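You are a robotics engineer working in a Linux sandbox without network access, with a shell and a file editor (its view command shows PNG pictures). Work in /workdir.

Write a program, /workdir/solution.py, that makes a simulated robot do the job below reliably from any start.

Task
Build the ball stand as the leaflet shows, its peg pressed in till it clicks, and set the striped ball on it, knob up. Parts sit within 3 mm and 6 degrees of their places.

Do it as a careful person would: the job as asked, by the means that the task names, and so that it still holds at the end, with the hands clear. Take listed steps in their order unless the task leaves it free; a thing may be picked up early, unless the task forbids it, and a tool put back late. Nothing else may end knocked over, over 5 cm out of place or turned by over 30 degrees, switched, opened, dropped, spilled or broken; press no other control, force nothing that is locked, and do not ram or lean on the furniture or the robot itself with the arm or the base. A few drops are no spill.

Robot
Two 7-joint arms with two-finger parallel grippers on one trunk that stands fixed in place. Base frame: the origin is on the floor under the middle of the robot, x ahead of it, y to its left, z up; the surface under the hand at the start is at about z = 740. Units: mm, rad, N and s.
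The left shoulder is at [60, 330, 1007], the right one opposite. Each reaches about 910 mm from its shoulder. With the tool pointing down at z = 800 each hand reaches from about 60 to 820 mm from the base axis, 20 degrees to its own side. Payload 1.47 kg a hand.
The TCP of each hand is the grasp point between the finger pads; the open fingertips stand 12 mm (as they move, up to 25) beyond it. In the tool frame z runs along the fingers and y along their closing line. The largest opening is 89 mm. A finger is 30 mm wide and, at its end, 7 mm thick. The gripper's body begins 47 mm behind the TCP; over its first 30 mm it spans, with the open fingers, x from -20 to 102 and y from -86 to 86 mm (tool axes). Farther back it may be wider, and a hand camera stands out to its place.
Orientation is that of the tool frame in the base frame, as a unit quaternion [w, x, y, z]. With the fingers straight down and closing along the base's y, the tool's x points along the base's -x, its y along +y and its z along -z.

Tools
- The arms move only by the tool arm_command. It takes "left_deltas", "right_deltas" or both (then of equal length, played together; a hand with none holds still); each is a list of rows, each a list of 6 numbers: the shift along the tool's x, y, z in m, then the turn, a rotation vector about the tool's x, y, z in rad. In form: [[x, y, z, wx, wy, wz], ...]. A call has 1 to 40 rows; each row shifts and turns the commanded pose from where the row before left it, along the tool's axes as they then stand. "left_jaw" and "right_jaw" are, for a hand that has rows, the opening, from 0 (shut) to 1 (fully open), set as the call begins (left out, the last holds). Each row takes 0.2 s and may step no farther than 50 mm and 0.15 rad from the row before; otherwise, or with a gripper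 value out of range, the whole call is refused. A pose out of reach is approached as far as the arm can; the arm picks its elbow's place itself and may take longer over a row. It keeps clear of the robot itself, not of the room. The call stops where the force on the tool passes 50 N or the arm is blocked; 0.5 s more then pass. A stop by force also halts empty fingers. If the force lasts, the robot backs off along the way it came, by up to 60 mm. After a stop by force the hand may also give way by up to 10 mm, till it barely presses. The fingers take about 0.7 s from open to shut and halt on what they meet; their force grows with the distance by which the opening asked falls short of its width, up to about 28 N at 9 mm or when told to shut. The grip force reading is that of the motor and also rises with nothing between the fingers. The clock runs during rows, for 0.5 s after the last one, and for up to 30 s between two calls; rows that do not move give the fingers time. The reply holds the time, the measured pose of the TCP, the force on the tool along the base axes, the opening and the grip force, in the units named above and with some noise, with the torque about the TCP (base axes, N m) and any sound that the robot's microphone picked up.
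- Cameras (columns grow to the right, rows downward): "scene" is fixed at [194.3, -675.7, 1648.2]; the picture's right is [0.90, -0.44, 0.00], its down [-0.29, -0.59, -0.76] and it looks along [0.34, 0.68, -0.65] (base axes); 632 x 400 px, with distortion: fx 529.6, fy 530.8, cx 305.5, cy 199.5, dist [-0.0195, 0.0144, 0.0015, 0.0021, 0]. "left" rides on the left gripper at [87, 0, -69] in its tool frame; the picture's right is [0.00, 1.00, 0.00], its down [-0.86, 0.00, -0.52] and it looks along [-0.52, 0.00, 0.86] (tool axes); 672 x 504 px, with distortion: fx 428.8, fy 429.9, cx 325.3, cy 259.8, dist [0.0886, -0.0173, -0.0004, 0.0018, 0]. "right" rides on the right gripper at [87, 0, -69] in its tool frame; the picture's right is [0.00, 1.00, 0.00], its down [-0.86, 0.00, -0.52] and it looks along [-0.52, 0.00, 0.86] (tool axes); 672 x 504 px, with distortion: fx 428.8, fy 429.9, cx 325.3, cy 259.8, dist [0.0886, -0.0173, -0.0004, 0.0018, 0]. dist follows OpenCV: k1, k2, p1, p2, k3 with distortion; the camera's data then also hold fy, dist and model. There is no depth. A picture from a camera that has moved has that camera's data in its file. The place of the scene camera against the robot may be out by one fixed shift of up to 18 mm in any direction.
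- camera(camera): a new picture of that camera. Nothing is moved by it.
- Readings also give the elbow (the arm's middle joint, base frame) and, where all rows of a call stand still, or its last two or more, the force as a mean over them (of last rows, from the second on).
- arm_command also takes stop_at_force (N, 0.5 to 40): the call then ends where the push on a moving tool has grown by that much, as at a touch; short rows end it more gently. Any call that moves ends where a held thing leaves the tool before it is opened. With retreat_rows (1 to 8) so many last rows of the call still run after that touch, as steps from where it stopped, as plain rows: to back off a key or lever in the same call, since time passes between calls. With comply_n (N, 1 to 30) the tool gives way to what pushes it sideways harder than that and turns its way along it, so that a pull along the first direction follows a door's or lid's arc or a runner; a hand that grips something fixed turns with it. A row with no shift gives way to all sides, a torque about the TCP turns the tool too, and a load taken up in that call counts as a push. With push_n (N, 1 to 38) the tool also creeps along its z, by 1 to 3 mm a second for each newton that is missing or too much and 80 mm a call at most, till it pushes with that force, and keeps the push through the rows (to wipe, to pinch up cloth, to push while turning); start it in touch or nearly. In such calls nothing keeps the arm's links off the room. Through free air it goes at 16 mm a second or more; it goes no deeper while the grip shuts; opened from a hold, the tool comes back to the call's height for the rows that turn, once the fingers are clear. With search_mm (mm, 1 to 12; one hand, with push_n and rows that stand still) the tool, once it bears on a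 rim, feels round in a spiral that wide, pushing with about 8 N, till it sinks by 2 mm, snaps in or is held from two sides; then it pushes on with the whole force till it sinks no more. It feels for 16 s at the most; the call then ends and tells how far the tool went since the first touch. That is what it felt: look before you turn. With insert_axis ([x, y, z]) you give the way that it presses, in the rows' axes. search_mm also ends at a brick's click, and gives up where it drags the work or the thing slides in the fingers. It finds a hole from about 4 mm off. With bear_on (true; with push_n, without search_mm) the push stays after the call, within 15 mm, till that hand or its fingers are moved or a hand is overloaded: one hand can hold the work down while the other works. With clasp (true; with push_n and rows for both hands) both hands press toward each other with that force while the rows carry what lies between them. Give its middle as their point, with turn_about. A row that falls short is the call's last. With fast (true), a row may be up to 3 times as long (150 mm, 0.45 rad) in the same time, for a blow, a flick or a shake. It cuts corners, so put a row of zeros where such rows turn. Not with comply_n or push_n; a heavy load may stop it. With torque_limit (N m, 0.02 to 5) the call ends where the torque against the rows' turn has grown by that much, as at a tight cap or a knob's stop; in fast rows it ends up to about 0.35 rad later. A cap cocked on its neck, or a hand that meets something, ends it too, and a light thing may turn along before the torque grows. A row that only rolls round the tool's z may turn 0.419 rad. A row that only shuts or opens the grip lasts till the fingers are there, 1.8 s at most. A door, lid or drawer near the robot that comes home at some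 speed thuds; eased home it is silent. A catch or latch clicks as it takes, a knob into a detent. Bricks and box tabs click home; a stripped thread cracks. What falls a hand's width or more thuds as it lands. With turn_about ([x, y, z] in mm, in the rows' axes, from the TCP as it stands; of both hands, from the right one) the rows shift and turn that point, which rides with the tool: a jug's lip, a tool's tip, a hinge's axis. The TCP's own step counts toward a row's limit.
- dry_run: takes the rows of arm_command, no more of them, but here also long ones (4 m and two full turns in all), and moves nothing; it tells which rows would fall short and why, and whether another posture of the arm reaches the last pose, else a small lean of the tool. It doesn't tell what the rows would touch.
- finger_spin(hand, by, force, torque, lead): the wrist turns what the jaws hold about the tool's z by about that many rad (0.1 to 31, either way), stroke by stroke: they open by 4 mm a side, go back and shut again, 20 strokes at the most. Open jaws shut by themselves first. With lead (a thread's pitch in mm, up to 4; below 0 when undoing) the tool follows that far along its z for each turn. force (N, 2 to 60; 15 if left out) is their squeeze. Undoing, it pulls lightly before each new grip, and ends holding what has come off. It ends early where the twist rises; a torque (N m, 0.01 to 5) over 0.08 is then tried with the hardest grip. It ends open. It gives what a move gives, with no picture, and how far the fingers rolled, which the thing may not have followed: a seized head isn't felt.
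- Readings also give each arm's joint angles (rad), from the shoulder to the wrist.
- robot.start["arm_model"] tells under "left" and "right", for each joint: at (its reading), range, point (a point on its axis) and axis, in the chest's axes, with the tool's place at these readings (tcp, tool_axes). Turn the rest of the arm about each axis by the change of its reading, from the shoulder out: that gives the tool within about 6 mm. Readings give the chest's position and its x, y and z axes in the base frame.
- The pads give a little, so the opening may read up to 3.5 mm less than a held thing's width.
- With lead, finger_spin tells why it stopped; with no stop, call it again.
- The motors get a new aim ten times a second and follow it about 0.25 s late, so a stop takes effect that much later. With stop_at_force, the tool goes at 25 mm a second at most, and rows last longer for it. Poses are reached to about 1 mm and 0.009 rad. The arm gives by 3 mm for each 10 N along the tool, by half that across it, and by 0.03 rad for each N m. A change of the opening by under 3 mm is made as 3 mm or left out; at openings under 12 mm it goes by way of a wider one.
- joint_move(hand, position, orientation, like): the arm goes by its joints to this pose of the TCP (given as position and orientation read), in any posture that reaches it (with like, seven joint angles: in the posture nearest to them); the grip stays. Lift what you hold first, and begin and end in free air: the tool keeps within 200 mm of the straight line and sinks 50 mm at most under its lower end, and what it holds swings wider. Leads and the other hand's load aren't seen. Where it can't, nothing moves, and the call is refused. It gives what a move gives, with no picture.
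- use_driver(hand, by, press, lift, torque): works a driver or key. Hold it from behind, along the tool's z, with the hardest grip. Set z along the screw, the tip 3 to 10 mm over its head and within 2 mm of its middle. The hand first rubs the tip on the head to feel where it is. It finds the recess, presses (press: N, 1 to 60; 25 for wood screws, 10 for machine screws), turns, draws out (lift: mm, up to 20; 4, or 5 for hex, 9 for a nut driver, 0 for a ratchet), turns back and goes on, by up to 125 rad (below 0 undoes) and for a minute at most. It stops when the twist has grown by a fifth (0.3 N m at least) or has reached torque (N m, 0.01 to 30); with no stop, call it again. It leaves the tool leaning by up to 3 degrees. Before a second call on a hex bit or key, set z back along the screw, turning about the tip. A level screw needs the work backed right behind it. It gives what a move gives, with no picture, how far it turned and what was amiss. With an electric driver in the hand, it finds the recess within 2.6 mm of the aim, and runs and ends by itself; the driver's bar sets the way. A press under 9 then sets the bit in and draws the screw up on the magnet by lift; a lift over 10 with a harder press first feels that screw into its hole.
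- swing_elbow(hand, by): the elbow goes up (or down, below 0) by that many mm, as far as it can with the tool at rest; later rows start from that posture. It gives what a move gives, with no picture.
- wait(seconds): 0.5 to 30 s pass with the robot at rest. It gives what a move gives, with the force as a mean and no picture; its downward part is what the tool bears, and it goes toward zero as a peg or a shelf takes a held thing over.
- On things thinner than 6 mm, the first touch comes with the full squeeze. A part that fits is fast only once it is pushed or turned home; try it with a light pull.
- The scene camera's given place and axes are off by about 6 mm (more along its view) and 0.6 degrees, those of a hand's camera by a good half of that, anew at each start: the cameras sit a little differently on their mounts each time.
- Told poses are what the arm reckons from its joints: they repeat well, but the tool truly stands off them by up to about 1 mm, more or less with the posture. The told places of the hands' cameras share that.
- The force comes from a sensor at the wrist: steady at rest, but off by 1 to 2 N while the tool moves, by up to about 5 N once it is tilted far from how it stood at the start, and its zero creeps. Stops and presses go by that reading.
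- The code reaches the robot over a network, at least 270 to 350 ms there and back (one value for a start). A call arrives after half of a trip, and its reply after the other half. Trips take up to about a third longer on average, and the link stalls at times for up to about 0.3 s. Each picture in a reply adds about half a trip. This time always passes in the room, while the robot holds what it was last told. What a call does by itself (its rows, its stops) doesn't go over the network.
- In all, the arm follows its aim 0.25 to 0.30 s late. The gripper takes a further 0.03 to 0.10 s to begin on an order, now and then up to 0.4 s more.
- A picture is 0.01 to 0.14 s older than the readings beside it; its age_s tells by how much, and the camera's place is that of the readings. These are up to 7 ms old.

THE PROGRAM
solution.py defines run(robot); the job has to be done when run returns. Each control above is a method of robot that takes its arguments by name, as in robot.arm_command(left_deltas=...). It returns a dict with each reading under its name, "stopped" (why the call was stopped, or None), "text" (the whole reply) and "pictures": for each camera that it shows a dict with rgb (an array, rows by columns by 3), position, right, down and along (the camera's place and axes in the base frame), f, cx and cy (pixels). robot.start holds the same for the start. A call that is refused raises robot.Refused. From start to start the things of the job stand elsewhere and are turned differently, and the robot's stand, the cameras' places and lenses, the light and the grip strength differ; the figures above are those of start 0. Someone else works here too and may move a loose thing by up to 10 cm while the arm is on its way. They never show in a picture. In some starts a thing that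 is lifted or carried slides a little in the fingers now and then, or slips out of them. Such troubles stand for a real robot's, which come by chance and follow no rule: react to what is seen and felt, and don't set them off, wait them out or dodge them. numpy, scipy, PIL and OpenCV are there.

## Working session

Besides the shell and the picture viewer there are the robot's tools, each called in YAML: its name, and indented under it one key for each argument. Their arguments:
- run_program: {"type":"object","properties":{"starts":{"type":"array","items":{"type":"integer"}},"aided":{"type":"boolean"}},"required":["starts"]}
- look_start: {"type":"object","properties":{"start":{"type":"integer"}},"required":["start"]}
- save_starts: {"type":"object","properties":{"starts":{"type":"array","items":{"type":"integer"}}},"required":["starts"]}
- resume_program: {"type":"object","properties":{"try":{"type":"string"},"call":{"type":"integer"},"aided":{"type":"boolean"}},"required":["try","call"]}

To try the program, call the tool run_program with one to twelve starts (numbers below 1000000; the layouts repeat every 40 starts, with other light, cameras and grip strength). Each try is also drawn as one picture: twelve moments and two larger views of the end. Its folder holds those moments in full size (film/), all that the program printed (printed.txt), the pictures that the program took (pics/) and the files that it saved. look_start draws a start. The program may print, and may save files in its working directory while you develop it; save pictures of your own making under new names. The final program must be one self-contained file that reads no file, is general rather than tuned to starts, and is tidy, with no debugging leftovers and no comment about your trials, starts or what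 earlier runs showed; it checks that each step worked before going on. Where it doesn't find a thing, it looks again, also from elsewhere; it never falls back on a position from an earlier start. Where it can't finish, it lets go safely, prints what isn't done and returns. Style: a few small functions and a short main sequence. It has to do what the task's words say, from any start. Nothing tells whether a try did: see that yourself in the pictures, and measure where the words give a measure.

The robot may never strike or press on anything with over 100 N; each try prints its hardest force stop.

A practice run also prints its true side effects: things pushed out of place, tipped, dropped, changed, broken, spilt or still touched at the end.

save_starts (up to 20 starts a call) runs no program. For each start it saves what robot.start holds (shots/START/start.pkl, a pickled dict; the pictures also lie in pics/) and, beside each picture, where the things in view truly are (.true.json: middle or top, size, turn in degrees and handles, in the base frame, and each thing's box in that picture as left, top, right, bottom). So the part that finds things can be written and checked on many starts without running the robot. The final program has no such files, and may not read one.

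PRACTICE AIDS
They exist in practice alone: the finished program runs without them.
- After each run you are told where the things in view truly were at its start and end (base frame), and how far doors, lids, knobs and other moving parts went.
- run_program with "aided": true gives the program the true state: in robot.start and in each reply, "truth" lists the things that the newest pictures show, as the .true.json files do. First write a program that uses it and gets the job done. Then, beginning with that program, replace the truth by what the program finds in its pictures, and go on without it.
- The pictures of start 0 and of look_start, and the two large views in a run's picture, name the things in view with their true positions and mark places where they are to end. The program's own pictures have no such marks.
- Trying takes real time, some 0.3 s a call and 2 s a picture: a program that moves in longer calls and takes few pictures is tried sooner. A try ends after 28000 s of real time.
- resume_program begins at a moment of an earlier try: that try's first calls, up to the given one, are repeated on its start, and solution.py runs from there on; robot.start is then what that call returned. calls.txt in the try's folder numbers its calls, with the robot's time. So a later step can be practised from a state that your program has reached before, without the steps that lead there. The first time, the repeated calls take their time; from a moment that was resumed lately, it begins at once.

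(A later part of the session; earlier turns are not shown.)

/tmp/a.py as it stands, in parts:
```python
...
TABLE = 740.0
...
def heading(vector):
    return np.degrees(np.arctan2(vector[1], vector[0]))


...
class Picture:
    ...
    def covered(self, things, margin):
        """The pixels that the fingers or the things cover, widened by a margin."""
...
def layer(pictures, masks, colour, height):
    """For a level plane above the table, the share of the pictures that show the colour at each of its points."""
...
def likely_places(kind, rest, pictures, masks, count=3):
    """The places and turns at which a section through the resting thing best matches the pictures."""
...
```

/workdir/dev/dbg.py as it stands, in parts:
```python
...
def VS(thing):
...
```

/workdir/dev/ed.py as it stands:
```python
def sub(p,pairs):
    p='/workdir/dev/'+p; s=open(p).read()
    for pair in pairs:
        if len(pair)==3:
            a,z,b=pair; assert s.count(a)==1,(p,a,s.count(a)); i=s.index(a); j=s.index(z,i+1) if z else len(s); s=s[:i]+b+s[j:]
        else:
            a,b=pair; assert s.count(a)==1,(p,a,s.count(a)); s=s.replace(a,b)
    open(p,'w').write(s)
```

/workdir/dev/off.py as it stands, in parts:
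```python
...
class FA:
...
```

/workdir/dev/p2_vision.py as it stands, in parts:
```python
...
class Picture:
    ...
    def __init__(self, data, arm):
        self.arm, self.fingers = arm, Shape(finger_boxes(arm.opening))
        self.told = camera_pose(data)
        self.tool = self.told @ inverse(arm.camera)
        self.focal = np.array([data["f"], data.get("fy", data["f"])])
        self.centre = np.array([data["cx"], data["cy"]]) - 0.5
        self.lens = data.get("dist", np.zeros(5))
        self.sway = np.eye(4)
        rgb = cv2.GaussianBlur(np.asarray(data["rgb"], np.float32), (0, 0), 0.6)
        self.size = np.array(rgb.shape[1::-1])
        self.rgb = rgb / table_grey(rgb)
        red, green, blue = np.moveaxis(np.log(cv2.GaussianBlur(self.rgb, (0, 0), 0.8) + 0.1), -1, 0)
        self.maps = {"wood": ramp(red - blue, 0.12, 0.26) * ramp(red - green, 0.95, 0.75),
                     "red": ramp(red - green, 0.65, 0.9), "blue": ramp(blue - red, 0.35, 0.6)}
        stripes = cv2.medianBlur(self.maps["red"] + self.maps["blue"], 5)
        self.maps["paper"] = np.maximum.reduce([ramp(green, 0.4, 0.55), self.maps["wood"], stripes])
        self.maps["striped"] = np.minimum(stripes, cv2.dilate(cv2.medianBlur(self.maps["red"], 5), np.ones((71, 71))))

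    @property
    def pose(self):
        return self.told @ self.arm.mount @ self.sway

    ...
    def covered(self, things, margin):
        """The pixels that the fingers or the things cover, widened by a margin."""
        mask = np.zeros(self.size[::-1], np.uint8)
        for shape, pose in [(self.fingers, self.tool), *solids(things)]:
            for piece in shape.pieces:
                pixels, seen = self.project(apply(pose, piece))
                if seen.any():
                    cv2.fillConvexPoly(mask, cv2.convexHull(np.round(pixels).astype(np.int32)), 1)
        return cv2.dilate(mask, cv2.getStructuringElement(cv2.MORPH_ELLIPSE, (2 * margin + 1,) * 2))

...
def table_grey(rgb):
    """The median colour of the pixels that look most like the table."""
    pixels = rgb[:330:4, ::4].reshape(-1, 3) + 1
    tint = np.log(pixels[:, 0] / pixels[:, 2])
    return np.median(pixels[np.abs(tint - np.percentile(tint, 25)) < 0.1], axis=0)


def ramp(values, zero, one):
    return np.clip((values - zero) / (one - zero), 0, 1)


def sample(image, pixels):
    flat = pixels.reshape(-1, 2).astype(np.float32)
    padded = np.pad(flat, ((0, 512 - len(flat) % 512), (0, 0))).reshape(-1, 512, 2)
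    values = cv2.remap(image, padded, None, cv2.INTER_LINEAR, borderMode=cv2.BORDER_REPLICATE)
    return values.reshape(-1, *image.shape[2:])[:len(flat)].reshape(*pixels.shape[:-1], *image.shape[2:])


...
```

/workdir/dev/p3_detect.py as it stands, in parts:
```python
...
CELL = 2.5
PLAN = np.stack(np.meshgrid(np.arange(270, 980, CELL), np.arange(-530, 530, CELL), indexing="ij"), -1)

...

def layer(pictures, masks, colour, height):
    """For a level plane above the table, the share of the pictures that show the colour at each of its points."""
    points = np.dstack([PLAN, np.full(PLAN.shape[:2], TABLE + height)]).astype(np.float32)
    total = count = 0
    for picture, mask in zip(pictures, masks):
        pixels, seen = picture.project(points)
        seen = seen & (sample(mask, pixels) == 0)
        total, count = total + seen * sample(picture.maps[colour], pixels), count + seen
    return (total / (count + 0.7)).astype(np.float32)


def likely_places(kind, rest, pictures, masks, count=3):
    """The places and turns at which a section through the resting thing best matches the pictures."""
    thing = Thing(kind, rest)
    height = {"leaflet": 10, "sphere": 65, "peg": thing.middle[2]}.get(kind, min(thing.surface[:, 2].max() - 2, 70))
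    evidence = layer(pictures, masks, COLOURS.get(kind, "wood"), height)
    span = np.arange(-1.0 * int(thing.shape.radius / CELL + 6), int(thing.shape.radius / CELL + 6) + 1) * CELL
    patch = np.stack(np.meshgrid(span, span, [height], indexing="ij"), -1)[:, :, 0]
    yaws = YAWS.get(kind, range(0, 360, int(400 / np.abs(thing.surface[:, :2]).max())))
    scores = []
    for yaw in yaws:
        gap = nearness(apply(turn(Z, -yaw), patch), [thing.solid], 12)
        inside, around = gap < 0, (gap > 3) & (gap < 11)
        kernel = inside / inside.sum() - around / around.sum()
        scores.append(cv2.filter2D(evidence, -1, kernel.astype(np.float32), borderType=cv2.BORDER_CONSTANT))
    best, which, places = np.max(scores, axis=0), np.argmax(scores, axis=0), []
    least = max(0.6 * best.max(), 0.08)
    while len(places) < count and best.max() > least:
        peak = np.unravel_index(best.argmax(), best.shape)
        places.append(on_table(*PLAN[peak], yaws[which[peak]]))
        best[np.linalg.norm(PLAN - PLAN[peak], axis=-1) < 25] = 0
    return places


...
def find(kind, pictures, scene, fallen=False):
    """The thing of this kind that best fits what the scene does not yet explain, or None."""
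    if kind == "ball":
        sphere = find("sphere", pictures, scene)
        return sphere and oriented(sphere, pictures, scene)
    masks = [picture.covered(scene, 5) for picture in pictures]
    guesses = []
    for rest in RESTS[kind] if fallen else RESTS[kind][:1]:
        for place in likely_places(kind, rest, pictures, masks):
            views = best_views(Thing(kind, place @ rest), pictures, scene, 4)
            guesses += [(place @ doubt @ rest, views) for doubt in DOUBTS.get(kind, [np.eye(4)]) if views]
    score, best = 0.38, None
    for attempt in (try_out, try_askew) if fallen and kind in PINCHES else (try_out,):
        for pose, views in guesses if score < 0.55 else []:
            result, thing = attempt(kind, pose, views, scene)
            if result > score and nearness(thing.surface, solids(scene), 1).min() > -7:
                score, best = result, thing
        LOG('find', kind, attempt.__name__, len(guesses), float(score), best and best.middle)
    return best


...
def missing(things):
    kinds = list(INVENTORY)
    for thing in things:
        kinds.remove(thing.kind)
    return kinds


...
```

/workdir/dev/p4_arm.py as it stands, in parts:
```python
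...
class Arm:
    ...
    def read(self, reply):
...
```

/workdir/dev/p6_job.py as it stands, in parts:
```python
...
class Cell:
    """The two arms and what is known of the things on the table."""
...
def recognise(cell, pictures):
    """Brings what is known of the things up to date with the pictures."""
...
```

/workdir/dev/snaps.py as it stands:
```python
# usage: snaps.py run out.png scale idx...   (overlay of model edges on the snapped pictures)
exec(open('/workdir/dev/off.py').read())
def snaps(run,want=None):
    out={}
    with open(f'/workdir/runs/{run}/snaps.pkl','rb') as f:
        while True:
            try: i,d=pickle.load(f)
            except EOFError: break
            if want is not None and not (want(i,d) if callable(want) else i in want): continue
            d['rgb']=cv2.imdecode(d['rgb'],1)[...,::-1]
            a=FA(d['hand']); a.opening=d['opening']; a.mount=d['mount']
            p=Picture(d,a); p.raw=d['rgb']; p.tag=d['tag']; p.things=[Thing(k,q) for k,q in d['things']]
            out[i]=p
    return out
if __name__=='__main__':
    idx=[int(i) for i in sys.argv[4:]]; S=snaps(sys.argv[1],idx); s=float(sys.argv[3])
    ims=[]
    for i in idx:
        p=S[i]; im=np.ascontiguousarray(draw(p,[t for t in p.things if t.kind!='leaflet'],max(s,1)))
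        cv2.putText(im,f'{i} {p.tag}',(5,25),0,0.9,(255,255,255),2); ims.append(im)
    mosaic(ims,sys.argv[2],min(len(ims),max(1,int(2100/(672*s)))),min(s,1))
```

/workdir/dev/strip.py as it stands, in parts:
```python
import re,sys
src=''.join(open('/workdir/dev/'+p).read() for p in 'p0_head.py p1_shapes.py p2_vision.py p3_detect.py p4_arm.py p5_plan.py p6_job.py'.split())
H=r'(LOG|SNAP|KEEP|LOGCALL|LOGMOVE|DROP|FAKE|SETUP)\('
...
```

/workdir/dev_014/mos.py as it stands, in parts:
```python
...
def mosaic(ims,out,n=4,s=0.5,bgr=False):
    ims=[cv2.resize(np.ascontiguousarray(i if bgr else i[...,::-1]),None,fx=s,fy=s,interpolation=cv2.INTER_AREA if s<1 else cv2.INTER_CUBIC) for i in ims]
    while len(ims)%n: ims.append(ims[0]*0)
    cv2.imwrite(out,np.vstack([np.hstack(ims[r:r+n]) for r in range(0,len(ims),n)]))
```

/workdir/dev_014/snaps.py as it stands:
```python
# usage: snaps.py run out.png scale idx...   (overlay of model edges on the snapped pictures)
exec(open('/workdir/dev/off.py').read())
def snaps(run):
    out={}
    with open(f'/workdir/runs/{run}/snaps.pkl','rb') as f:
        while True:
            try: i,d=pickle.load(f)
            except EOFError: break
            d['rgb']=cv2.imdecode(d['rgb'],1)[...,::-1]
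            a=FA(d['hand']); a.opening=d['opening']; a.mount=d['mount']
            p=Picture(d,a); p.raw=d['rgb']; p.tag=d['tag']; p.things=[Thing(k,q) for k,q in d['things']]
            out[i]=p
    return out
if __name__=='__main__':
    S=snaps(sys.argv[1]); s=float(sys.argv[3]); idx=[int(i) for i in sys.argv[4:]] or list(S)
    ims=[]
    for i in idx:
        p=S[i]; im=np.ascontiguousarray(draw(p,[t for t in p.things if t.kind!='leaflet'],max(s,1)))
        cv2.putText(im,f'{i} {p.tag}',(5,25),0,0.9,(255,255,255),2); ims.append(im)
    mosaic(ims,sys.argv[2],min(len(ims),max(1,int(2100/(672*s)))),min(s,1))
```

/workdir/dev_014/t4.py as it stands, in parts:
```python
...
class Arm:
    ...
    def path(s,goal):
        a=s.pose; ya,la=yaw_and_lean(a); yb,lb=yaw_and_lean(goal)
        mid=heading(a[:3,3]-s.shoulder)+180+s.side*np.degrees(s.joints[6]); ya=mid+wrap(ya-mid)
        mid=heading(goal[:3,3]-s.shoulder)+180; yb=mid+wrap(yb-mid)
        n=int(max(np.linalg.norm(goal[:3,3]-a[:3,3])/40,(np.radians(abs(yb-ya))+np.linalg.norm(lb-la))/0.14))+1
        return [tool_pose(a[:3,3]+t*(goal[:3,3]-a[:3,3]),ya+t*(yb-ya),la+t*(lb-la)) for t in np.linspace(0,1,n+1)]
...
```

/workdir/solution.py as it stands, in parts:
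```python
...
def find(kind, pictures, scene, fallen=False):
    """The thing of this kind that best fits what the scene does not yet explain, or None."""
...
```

View /workdir/v/m.png

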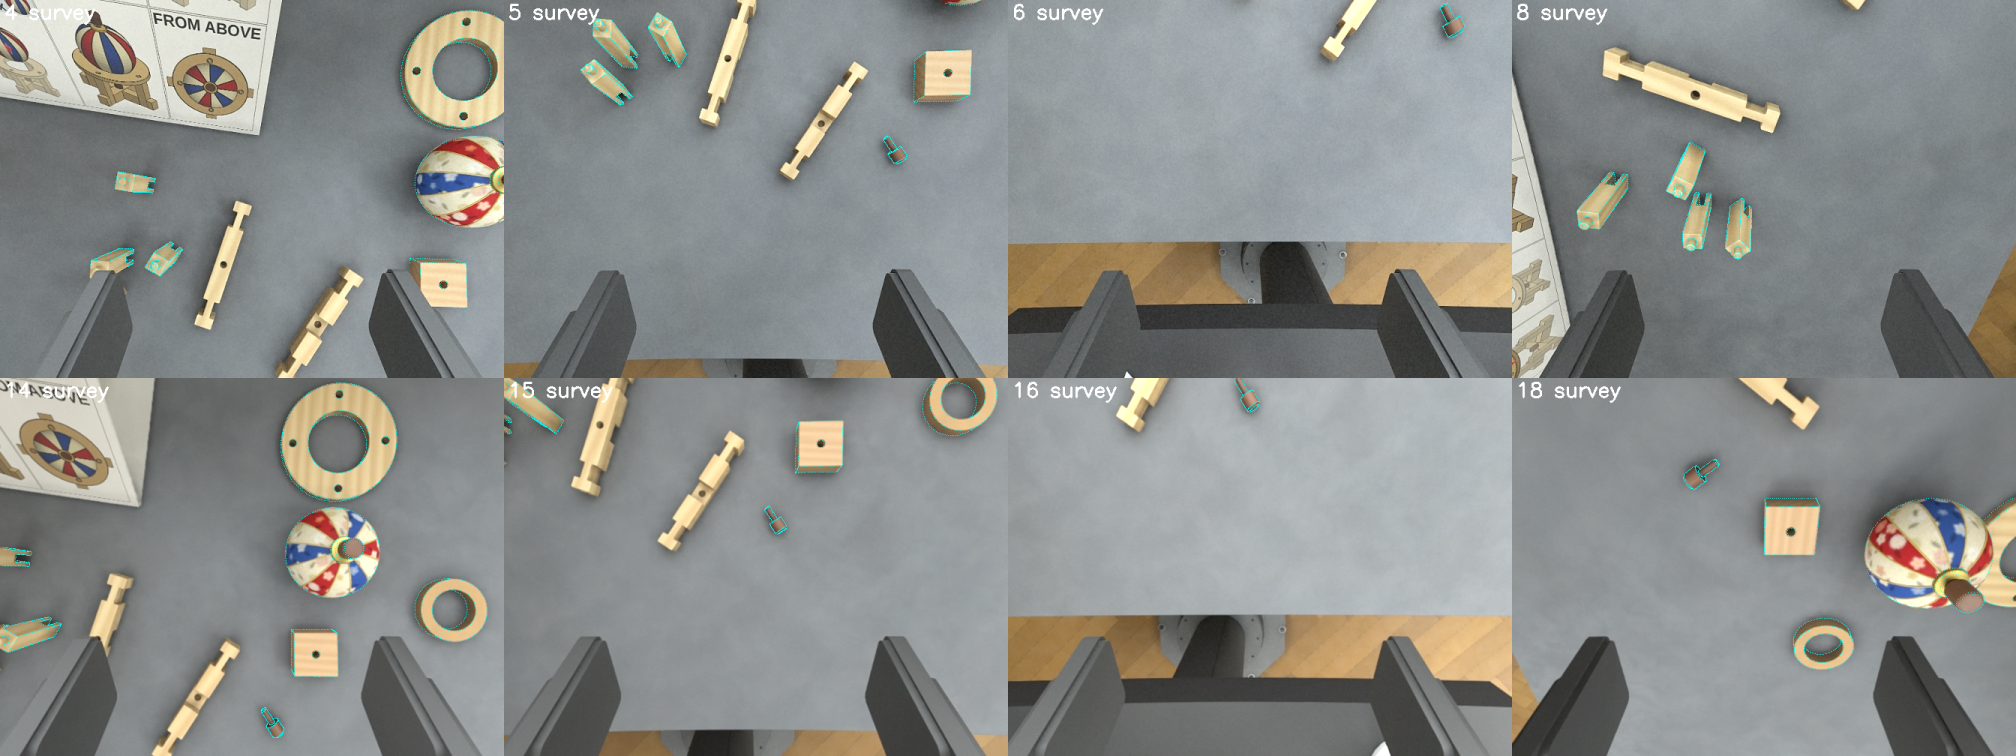

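```bash
cd /workdir/dev; cat > t176.py <<'EOF'
exec(open('snaps.py').read().split("if __name__")[0])
LOG=lambda *a:print(*a)
S=snaps('025_start176',range(20)); pics=list(S.values())
for p in pics: p.arm.mount=np.eye(4)
scene=[t for t in pics[0].things if t.kind in('leaflet','ball','top ring')]
masks=[p.covered(scene,5) for p in pics]
ev=layer(pics,masks,'wood',22)
cv2.imwrite('../v/m.png',cv2.resize((ev*255).astype('uint8')[::-1,::-1],None,fx=2.5,fy=2.5))
for q in likely_places('lower rail',np.eye(4),pics,masks,8): print(q[:3,3],heading(q[:3,0]))
EOF
python t176.py
```

```text
[280.  402.5 740. ] 90.0
[ 282.5 -375.   740. ] 90.0
[280. 375. 740.] 90.0
[ 282.5 -452.5  740. ] 90.0
[570. -15. 740.] 145.0
[ 282.5 -415.   740. ] 90.0
[277.5 350.  740. ] 90.0
[ 282.5 -335.   740. ] 90.0
```

View /workdir/v/m.png

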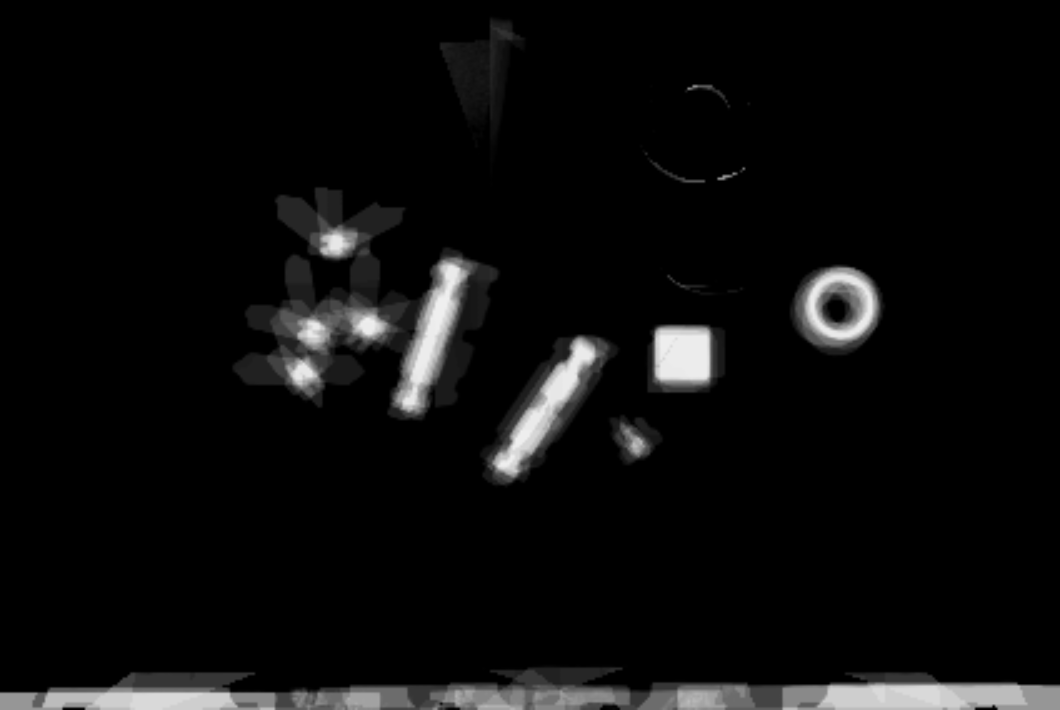

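```bash
cd /workdir/dev; ls -la --time-style=full-iso ../runs/025_start176; ls ../runs/025_start176/pics | wc -l; tail -3 ../runs/025_start176/calls.txt; cat /sys/fs/cgroup/memory.events /sys/fs/cgroup/memory.max /sys/fs/cgroup/memory.peak 2>/dev/null; free -m; cat > t_edge.py <<'EOF'
exec(open('snaps.py').read().split("if __name__")[0])
LOG=lambda *a:print(*a)
PLAN = np.stack(np.meshgrid(np.arange(150, 1150, 5.), np.arange(-800, 800, 5.), indexing="ij"), -1)
ims=[]
for r in sorted(glob.glob('../runs/025_*')):
    S=snaps(os.path.basename(r),lambda i,d:i<20 and d['tag']=='survey'); pics=list(S.values())
    masks=[p.covered([],5) for p in pics]
    ev=layer(pics,masks,'wood',0)
    for p in pics: p.maps['one']=np.ones_like(p.maps['wood'])
    one=layer(pics,masks,'one',0)
    m=np.median(ev[:,54:-54],axis=1)
    print(r,PLAN[m>0.3,0,0].max(initial=0),m[20:36].round(2))
    im=np.dstack([ev,ev,np.maximum(ev,0.4*(one==0))])
    ims.append(np.ascontiguousarray((im*255).astype('uint8')[::-1,::-1]))
mosaic(ims,'../v/m.png',4,1.5)
EOF
python t_edge.py
```

```text
total 10112
drwxr-xr-x   4 agent agent    4096 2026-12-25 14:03:47.396029921 +0000 .
drwxr-xr-x 104 agent agent    4096 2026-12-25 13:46:17.032029921 +0000 ..
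-rw-r--r--   1 agent agent    1852 1970-01-01 00:00:00.000000000 +0000 calls.txt
drwxr-xr-x   2 agent agent    4096 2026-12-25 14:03:47.368029921 +0000 film
-rw-r--r--   1 agent agent 1479532 1970-01-01 00:00:00.000000000 +0000 film.png
-rw-r--r--   1 agent agent   10831 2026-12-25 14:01:15.648029921 +0000 log.txt
drwxr-xr-x   2 agent agent    4096 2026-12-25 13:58:29.895574636 +0000 pics
-rw-r--r--   1 agent agent       0 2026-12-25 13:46:14.899263622 +0000 printed.txt
-rw-r--r--   1 agent agent 8758477 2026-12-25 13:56:43.245652022 +0000 snaps.pkl
-rw-r--r--   1 agent agent   76507 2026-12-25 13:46:13.756123674 +0000 solution.py
86
90 210.3 s camera
91 214.7 s arm_command
92 217.2 s joint_move
               total        used        free      shared  buff/cache   available
Mem:            3984         379        3241          13         605        3605
Swap:              0           0           0
../runs/025_start140 0.0 [0. 0. 0. 0. 0. 0. 0. 0. 0. 0. 0. 0. 0. 0. 0. 0.]
../runs/025_start141 0.0 [0. 0. 0. 0. 0. 0. 0. 0. 0. 0. 0. 0. 0. 0. 0. 0.]
../runs/025_start145 180.0 [0. 0. 0. 0. 0. 0. 0. 0. 0. 0. 0. 0. 0. 0. 0. 0.]
../runs/025_start149 180.0 [0. 0. 0. 0. 0. 0. 0. 0. 0. 0. 0. 0. 0. 0. 0. 0.]
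../runs/025_start151 180.0 [0. 0. 0. 0. 0. 0. 0. 0. 0. 0. 0. 0. 0. 0. 0. 0.]
../runs/025_start155 0.0 [0. 0. 0. 0. 0. 0. 0. 0. 0. 0. 0. 0. 0. 0. 0. 0.]
../runs/025_start158 180.0 [0. 0. 0. 0. 0. 0. 0. 0. 0. 0. 0. 0. 0. 0. 0. 0.]
../runs/025_start161 230.0 [0. 0. 0. 0. 0. 0. 0. 0. 0. 0. 0. 0. 0. 0. 0. 0.]
../runs/025_start167 180.0 [0. 0. 0. 0. 0. 0. 0. 0. 0. 0. 0. 0. 0. 0. 0. 0.]
../runs/025_start170 230.0 [0. 0. 0. 0. 0. 0. 0. 0. 0. 0. 0. 0. 0. 0. 0. 0.]
../runs/025_start176 285.0 [0.59 0.59 0.6  0.59 0.6  0.6  0.6  0.59 0.   0.   0.   0.   0.   0.   0.   0.  ]
../runs/025_start179 0.0 [0. 0. 0. 0. 0. 0. 0. 0. 0. 0. 0. 0. 0. 0. 0. 0.]
```

View /workdir/v/m.png

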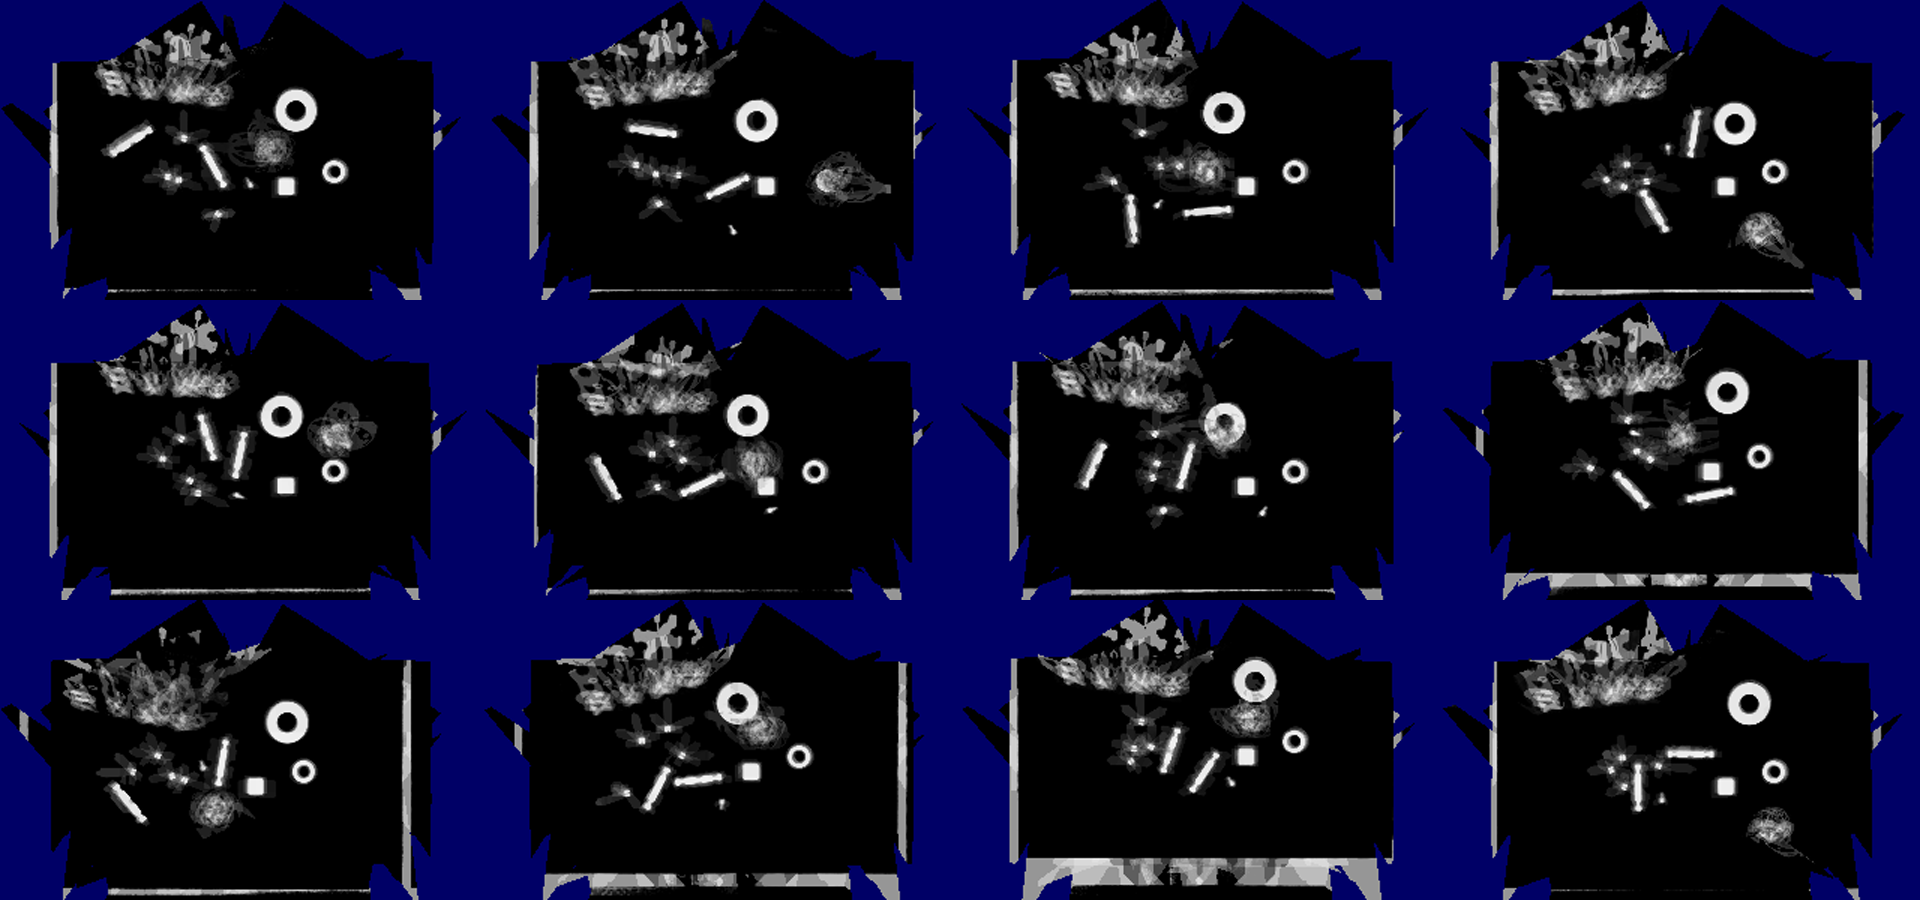

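```bash
cd /workdir; for r in runs/025_*; do echo $r $(stat -c '%y' $r/solution.py | cut -c12-19) $(stat -c '%y' $r/log.txt | cut -c12-19) $(stat -c '%y' $r | cut -c12-19); done; cd dev; cat > t_mem.py <<'EOF'
exec(open('snaps.py').read().split("if __name__")[0])
import resource
LOG=lambda *a:None
def mem(tag): print(tag, resource.getrusage(resource.RUSAGE_SELF).ru_maxrss//1024,'MB', round(time.process_time(),1),'s')
mem('start')
S=snaps('025_start176',range(20)); pics=list(S.values()); mem('20 pics')
scene=[t for t in pics[0].things if t.kind in('leaflet','ball','top ring')]
find('lower rail',pics,scene,True); mem('find')
EOF
python t_mem.py
```

```text
runs/025_start140 13:44:42 14:10:32 14:11:12
runs/025_start141 13:46:16 14:18:27 14:19:39
runs/025_start145 13:45:32 14:15:26 14:16:08
runs/025_start149 13:44:43 14:12:52 14:13:25
runs/025_start151 13:45:31 14:42:54 14:44:20
runs/025_start155 13:46:15 14:16:40 14:17:46
runs/025_start158 13:45:27 14:19:47 14:20:49
runs/025_start161 13:44:44 14:20:32 14:21:16
runs/025_start167 13:46:17 14:22:18 14:23:10
runs/025_start170 13:45:31 14:18:22 14:19:37
runs/025_start176 13:46:13 14:01:15 14:03:47
runs/025_start179 13:44:41 14:11:47 14:12:19
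start 84 MB 0.6 s
20 pics 333 MB 1.7 sTraceback (most recent call last):
  File "/workdir/dev/t_mem.py", line 8, in <module>
    find('lower rail',pics,scene,True); mem('find')
    ~~~~^^^^^^^^^^^^^^^^^^^^^^^^^^^^^^
  File "p3_detect", line 86, in find
NameError: name 'PINCHES' is not defined
```

```bash
cd /workdir/dev; cat > e1.py <<'EOF'
from ed import sub
sub('p2_vision.py',[
('''        self.rgb = rgb / table_grey(rgb)
        red, green, blue = np.moveaxis(np.log(cv2.GaussianBlur(self.rgb, (0, 0), 0.8) + 0.1), -1, 0)
''', '''        rgb /= table_grey(rgb)
        self.rgb = np.round(255 * rgb).astype(np.uint16)
        self.maps = {name: np.round(255 * share).astype(np.uint8) for name, share in colour_maps(rgb).items()}
'''),
('''        self.maps = {"wood": ramp(red - blue, 0.12, 0.26) * ramp(red - green, 0.95, 0.75),
                     "red": ramp(red - green, 0.65, 0.9), "blue": ramp(blue - red, 0.35, 0.6)}
        stripes = cv2.medianBlur(self.maps["red"] + self.maps["blue"], 5)
        self.maps["paper"] = np.maximum.reduce([ramp(green, 0.4, 0.55), self.maps["wood"], stripes])
        self.maps["striped"] = np.minimum(stripes, cv2.dilate(cv2.medianBlur(self.maps["red"], 5), np.ones((71, 71))))
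''',''),
('''def ramp(values, zero, one):''','''def colour_maps(rgb):
    """How much, from 0 to 1, each pixel looks like each of the colours that are sought."""
    red, green, blue = np.moveaxis(np.log(cv2.GaussianBlur(rgb, (0, 0), 0.8) + 0.1), -1, 0)
    maps = {"wood": ramp(red - blue, 0.12, 0.26) * ramp(red - green, 0.95, 0.75),
            "red": ramp(red - green, 0.65, 0.9), "blue": ramp(blue - red, 0.35, 0.6)}
    stripes = cv2.medianBlur(np.maximum(maps["red"], maps["blue"]), 5)
    maps["paper"] = np.maximum.reduce([ramp(green, 0.4, 0.55), maps["wood"], stripes])
    maps["striped"] = np.minimum(stripes, cv2.dilate(cv2.medianBlur(maps["red"], 5), np.ones((71, 71))))
    return maps


def ramp(values, zero, one):'''),
('''def sample(image, pixels):
''','''def sample(image, pixels):
    """The values at the pixels of an image that is stored in 255ths."""
'''),
('''borderMode=cv2.BORDER_REPLICATE)
''','''borderMode=cv2.BORDER_REPLICATE) / np.float32(255)
'''),
('''    """The pixels that the fingers or the things cover, widened by a margin."""''','''    """The pixels that the fingers or the things cover, widened by a margin."""'''),
])
sub('p3_detect.py',[
('np.arange(270, 980, CELL)','np.arange(200, 980, CELL)'),
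('''def layer(pictures, masks, colour, height):
    """For a level plane above the table, the share of the pictures that show the colour at each of its points."""
''','''def layer(pictures, masks, colour, height, edge=0.0):
    """For a level plane above the table, the share of the pictures that show the colour at each of its points.

    Points that are seen against the floor, short of the table's edge, do not count.
    """
'''),
('''        seen = seen & (sample(mask, pixels) == 0)
''','''        x, _, z = picture.pose[:3, 3] - TABLE * Z
        seen &= (sample(mask, pixels) == 0) & (x + (PLAN[..., 0] - x) * z / (z - height) > edge)
'''),
('''def likely_places(kind, rest, pictures, masks, count=3):''','''def table_edge(pictures, masks):
    """The x at which the table begins. The floor before it has the colour of wood."""
    floor = np.median(layer(pictures, masks, "wood", 0), axis=1) > 0.25
    return PLAN[floor & (PLAN[:, 0, 0] < 400), 0, 0].max(initial=PLAN[0, 0, 0]) + 8


def likely_places(kind, rest, pictures, masks, edge, count=3):'''),
('COLOURS.get(kind, "wood"), height)','COLOURS.get(kind, "wood"), height, edge)'),
('''    guesses = []
''','''    edge, guesses = table_edge(pictures, masks), []
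'''),
('likely_places(kind, rest, pictures, masks):','likely_places(kind, rest, pictures, masks, edge):'),
])
EOF
python e1.py; sed -n 1,45p p2_vision.py; cat > t_rec.py <<'EOF'
# offline first survey from the snaps of runs
import sys
exec(open('snaps.py').read().split("if __name__")[0])
for f in ['p4_arm','p5_plan','p6_job']: exec(compile(open(f+'.py').read(),f,'exec'))
import resource
LOG=lambda *a:print(*[round(x,2) if isinstance(x,float) else x for x in a]) if a[0] in('find',) else None
SNAP=lambda *a:None; P=lambda p:p[:3,3]; VS=lambda t:''; _pics=[]
def mem(tag): print(tag, resource.getrusage(resource.RUSAGE_SELF).ru_maxrss//1024,'MB', round(time.process_time(),1),'s')
for run in sys.argv[1:]:
    S=snaps(run,lambda i,d:i<20 and d['tag']=='survey'); pics=list(S.values()); old=pics[0].things
    arms={n:FA(n) for n in('left','right')}
    for p in pics: p.arm=arms[p.arm.name]; p.raw=None
    c=Cell.__new__(Cell); c.arms=list(arms.values()); c.things=[]; c.stand=[]; c.calibrated=c.clicked=False
    print(run,'edge',table_edge(pics,[p.covered([],5) for p in pics]))
    recognise(c,pics); print('missing',missing(c.things))
    print([ (t.kind, round(min([np.linalg.norm(t.middle-o.middle) for o in old if o.kind==t.kind],default=-1),2)) for t in c.things]); mem('done')
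EOF
OMP_NUM_THREADS=1 python t_rec.py 025_start176 025_start161
```

```text
# ---------------------------------------------------------------- pictures

class Picture:
    """A hand camera's picture, with its colours referred to the grey of the table."""

    def __init__(self, data, arm):
        self.arm, self.fingers = arm, Shape(finger_boxes(arm.opening))
        self.told = camera_pose(data)
        self.tool = self.told @ inverse(arm.camera)
        self.focal = np.array([data["f"], data.get("fy", data["f"])])
        self.centre = np.array([data["cx"], data["cy"]]) - 0.5
        self.lens = data.get("dist", np.zeros(5))
        self.sway = np.eye(4)
        rgb = cv2.GaussianBlur(np.asarray(data["rgb"], np.float32), (0, 0), 0.6)
        self.size = np.array(rgb.shape[1::-1])
        rgb /= table_grey(rgb)
        self.rgb = np.round(255 * rgb).astype(np.uint16)
        self.maps = {name: np.round(255 * share).astype(np.uint8) for name, share in colour_maps(rgb).items()}

    @property
    def pose(self):
        return self.told @ self.arm.mount @ self.sway

    def project(self, points):
        """Pixels of the points, and which of them lie in the picture."""
        local = (points - self.pose[:3, 3]) @ self.pose[:3, :3]
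        x, y = np.moveaxis(np.clip(local[..., :2] / np.maximum(local[..., 2:], 1), -1.5, 1.5), -1, 0)
        k1, k2, p1, p2, k3 = self.lens
        r = x * x + y * y
        gain = 1 + r * (k1 + r * (k2 + r * k3))
        pixels = self.centre + self.focal * np.stack([x * gain + 2 * p1 * x * y + p2 * (r + 2 * x * x),
                                                      y * gain + p1 * (r + 2 * y * y) + 2 * p2 * x * y], -1)
        return pixels, (local[..., 2] > 20) & (r < 1.5) & ((pixels > 3) & (pixels < self.size - 4)).all(axis=-1)

    def covered(self, things, margin):
        """The pixels that the fingers or the things cover, widened by a margin."""
        mask = np.zeros(self.size[::-1], np.uint8)
        for shape, pose in [(self.fingers, self.tool), *solids(things)]:
            for piece in shape.pieces:
                pixels, seen = self.project(apply(pose, piece))
                if seen.any():
                    cv2.fillConvexPoly(mask, cv2.convexHull(np.round(pixels).astype(np.int32)), 1)
        return cv2.dilate(mask, cv2.getStructuringElement(cv2.MORPH_ELLIPSE, (2 * margin + 1,) * 2))

025_start176 edge 290.5
find leaflet try_out 3 0.89 [888.09 250.88 872.09]
find sphere try_out 9 0.91 [ 742.31 -164.84  787.59]
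find top ring try_out 9 0.84 [ 873.11 -183.66  745.  ]
find lower rail try_out 3 0.89 [571.65 -18.2  752.  ]
find cross rail try_out 3 0.72 [636.75  94.07 752.  ]
find block try_out 2 0.92 [ 622.54 -155.58  752.  ]
find cork ring try_out 1 0.91 [ 672.72 -315.76  747.  ]
find post try_out 18 0.68 [732.99 192.31 782.  ]
find post try_out 18 0.69 [648.05 211.97 782.  ]
find post try_out 12 0.63 [653.21 155.74 782.  ]
find post try_out 6 0.56 [605.82 222.13 782.  ]
find peg try_out 4 0.82 [ 542.24 -102.24  748.  ]
missing []
[('leaflet', np.float64(0.44)), ('ball', np.float64(0.2)), ('top ring', np.float64(0.23)), ('lower rail', -1), ('cross rail', -1), ('block', np.float64(0.2)), ('cork ring', np.float64(0.13)), ('post', np.float64(0.5)), ('post', np.float64(0.41)), ('post', np.float64(0.42)), ('post', np.float64(0.45)), ('peg', np.float64(0.25))]
done 299 MB 72.5 s
025_start161 edge 243.0
find leaflet try_out 3 0.84 [885.89 198.26 872.09]
find sphere try_out 18 0.85 [686.56  -5.28 787.31]
find top ring try_out 9 0.7 [ 838.83 -161.5   745.  ]
find lower rail try_out 3 0.75 [516.74 157.82 752.  ]
find cross rail try_out 3 0.65 [ 496.83 -105.72  752.  ]
find block try_out 2 0.87 [ 576.3  -109.67  752.  ]
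find cork ring try_out 1 0.76 [ 628.07 -265.43  747.  ]
find post try_out 18 0.79 [584.56 293.39 782.  ]
find post try_out 18 0.82 [612.92  95.65 782.  ]
find post try_out 12 0.78 [747.67 173.2  782.  ]
find post try_out 6 0.77 [640.69 145.   782.  ]
find peg try_out 4 0.73 [700.64 142.4  748.  ]
missing []
[('leaflet', np.float64(0.05)), ('ball', np.float64(0.08)), ('top ring', np.float64(0.01)), ('lower rail', np.float64(0.01)), ('cross rail', np.float64(0.01)), ('block', np.float64(0.02)), ('cork ring', np.float64(0.04)), ('post', np.float64(0.03)), ('post', np.float64(0.01)), ('post', np.float64(0.03)), ('post', np.float64(0.02)), ('peg', np.float64(0.04))]
done 355 MB 153.0 s
```

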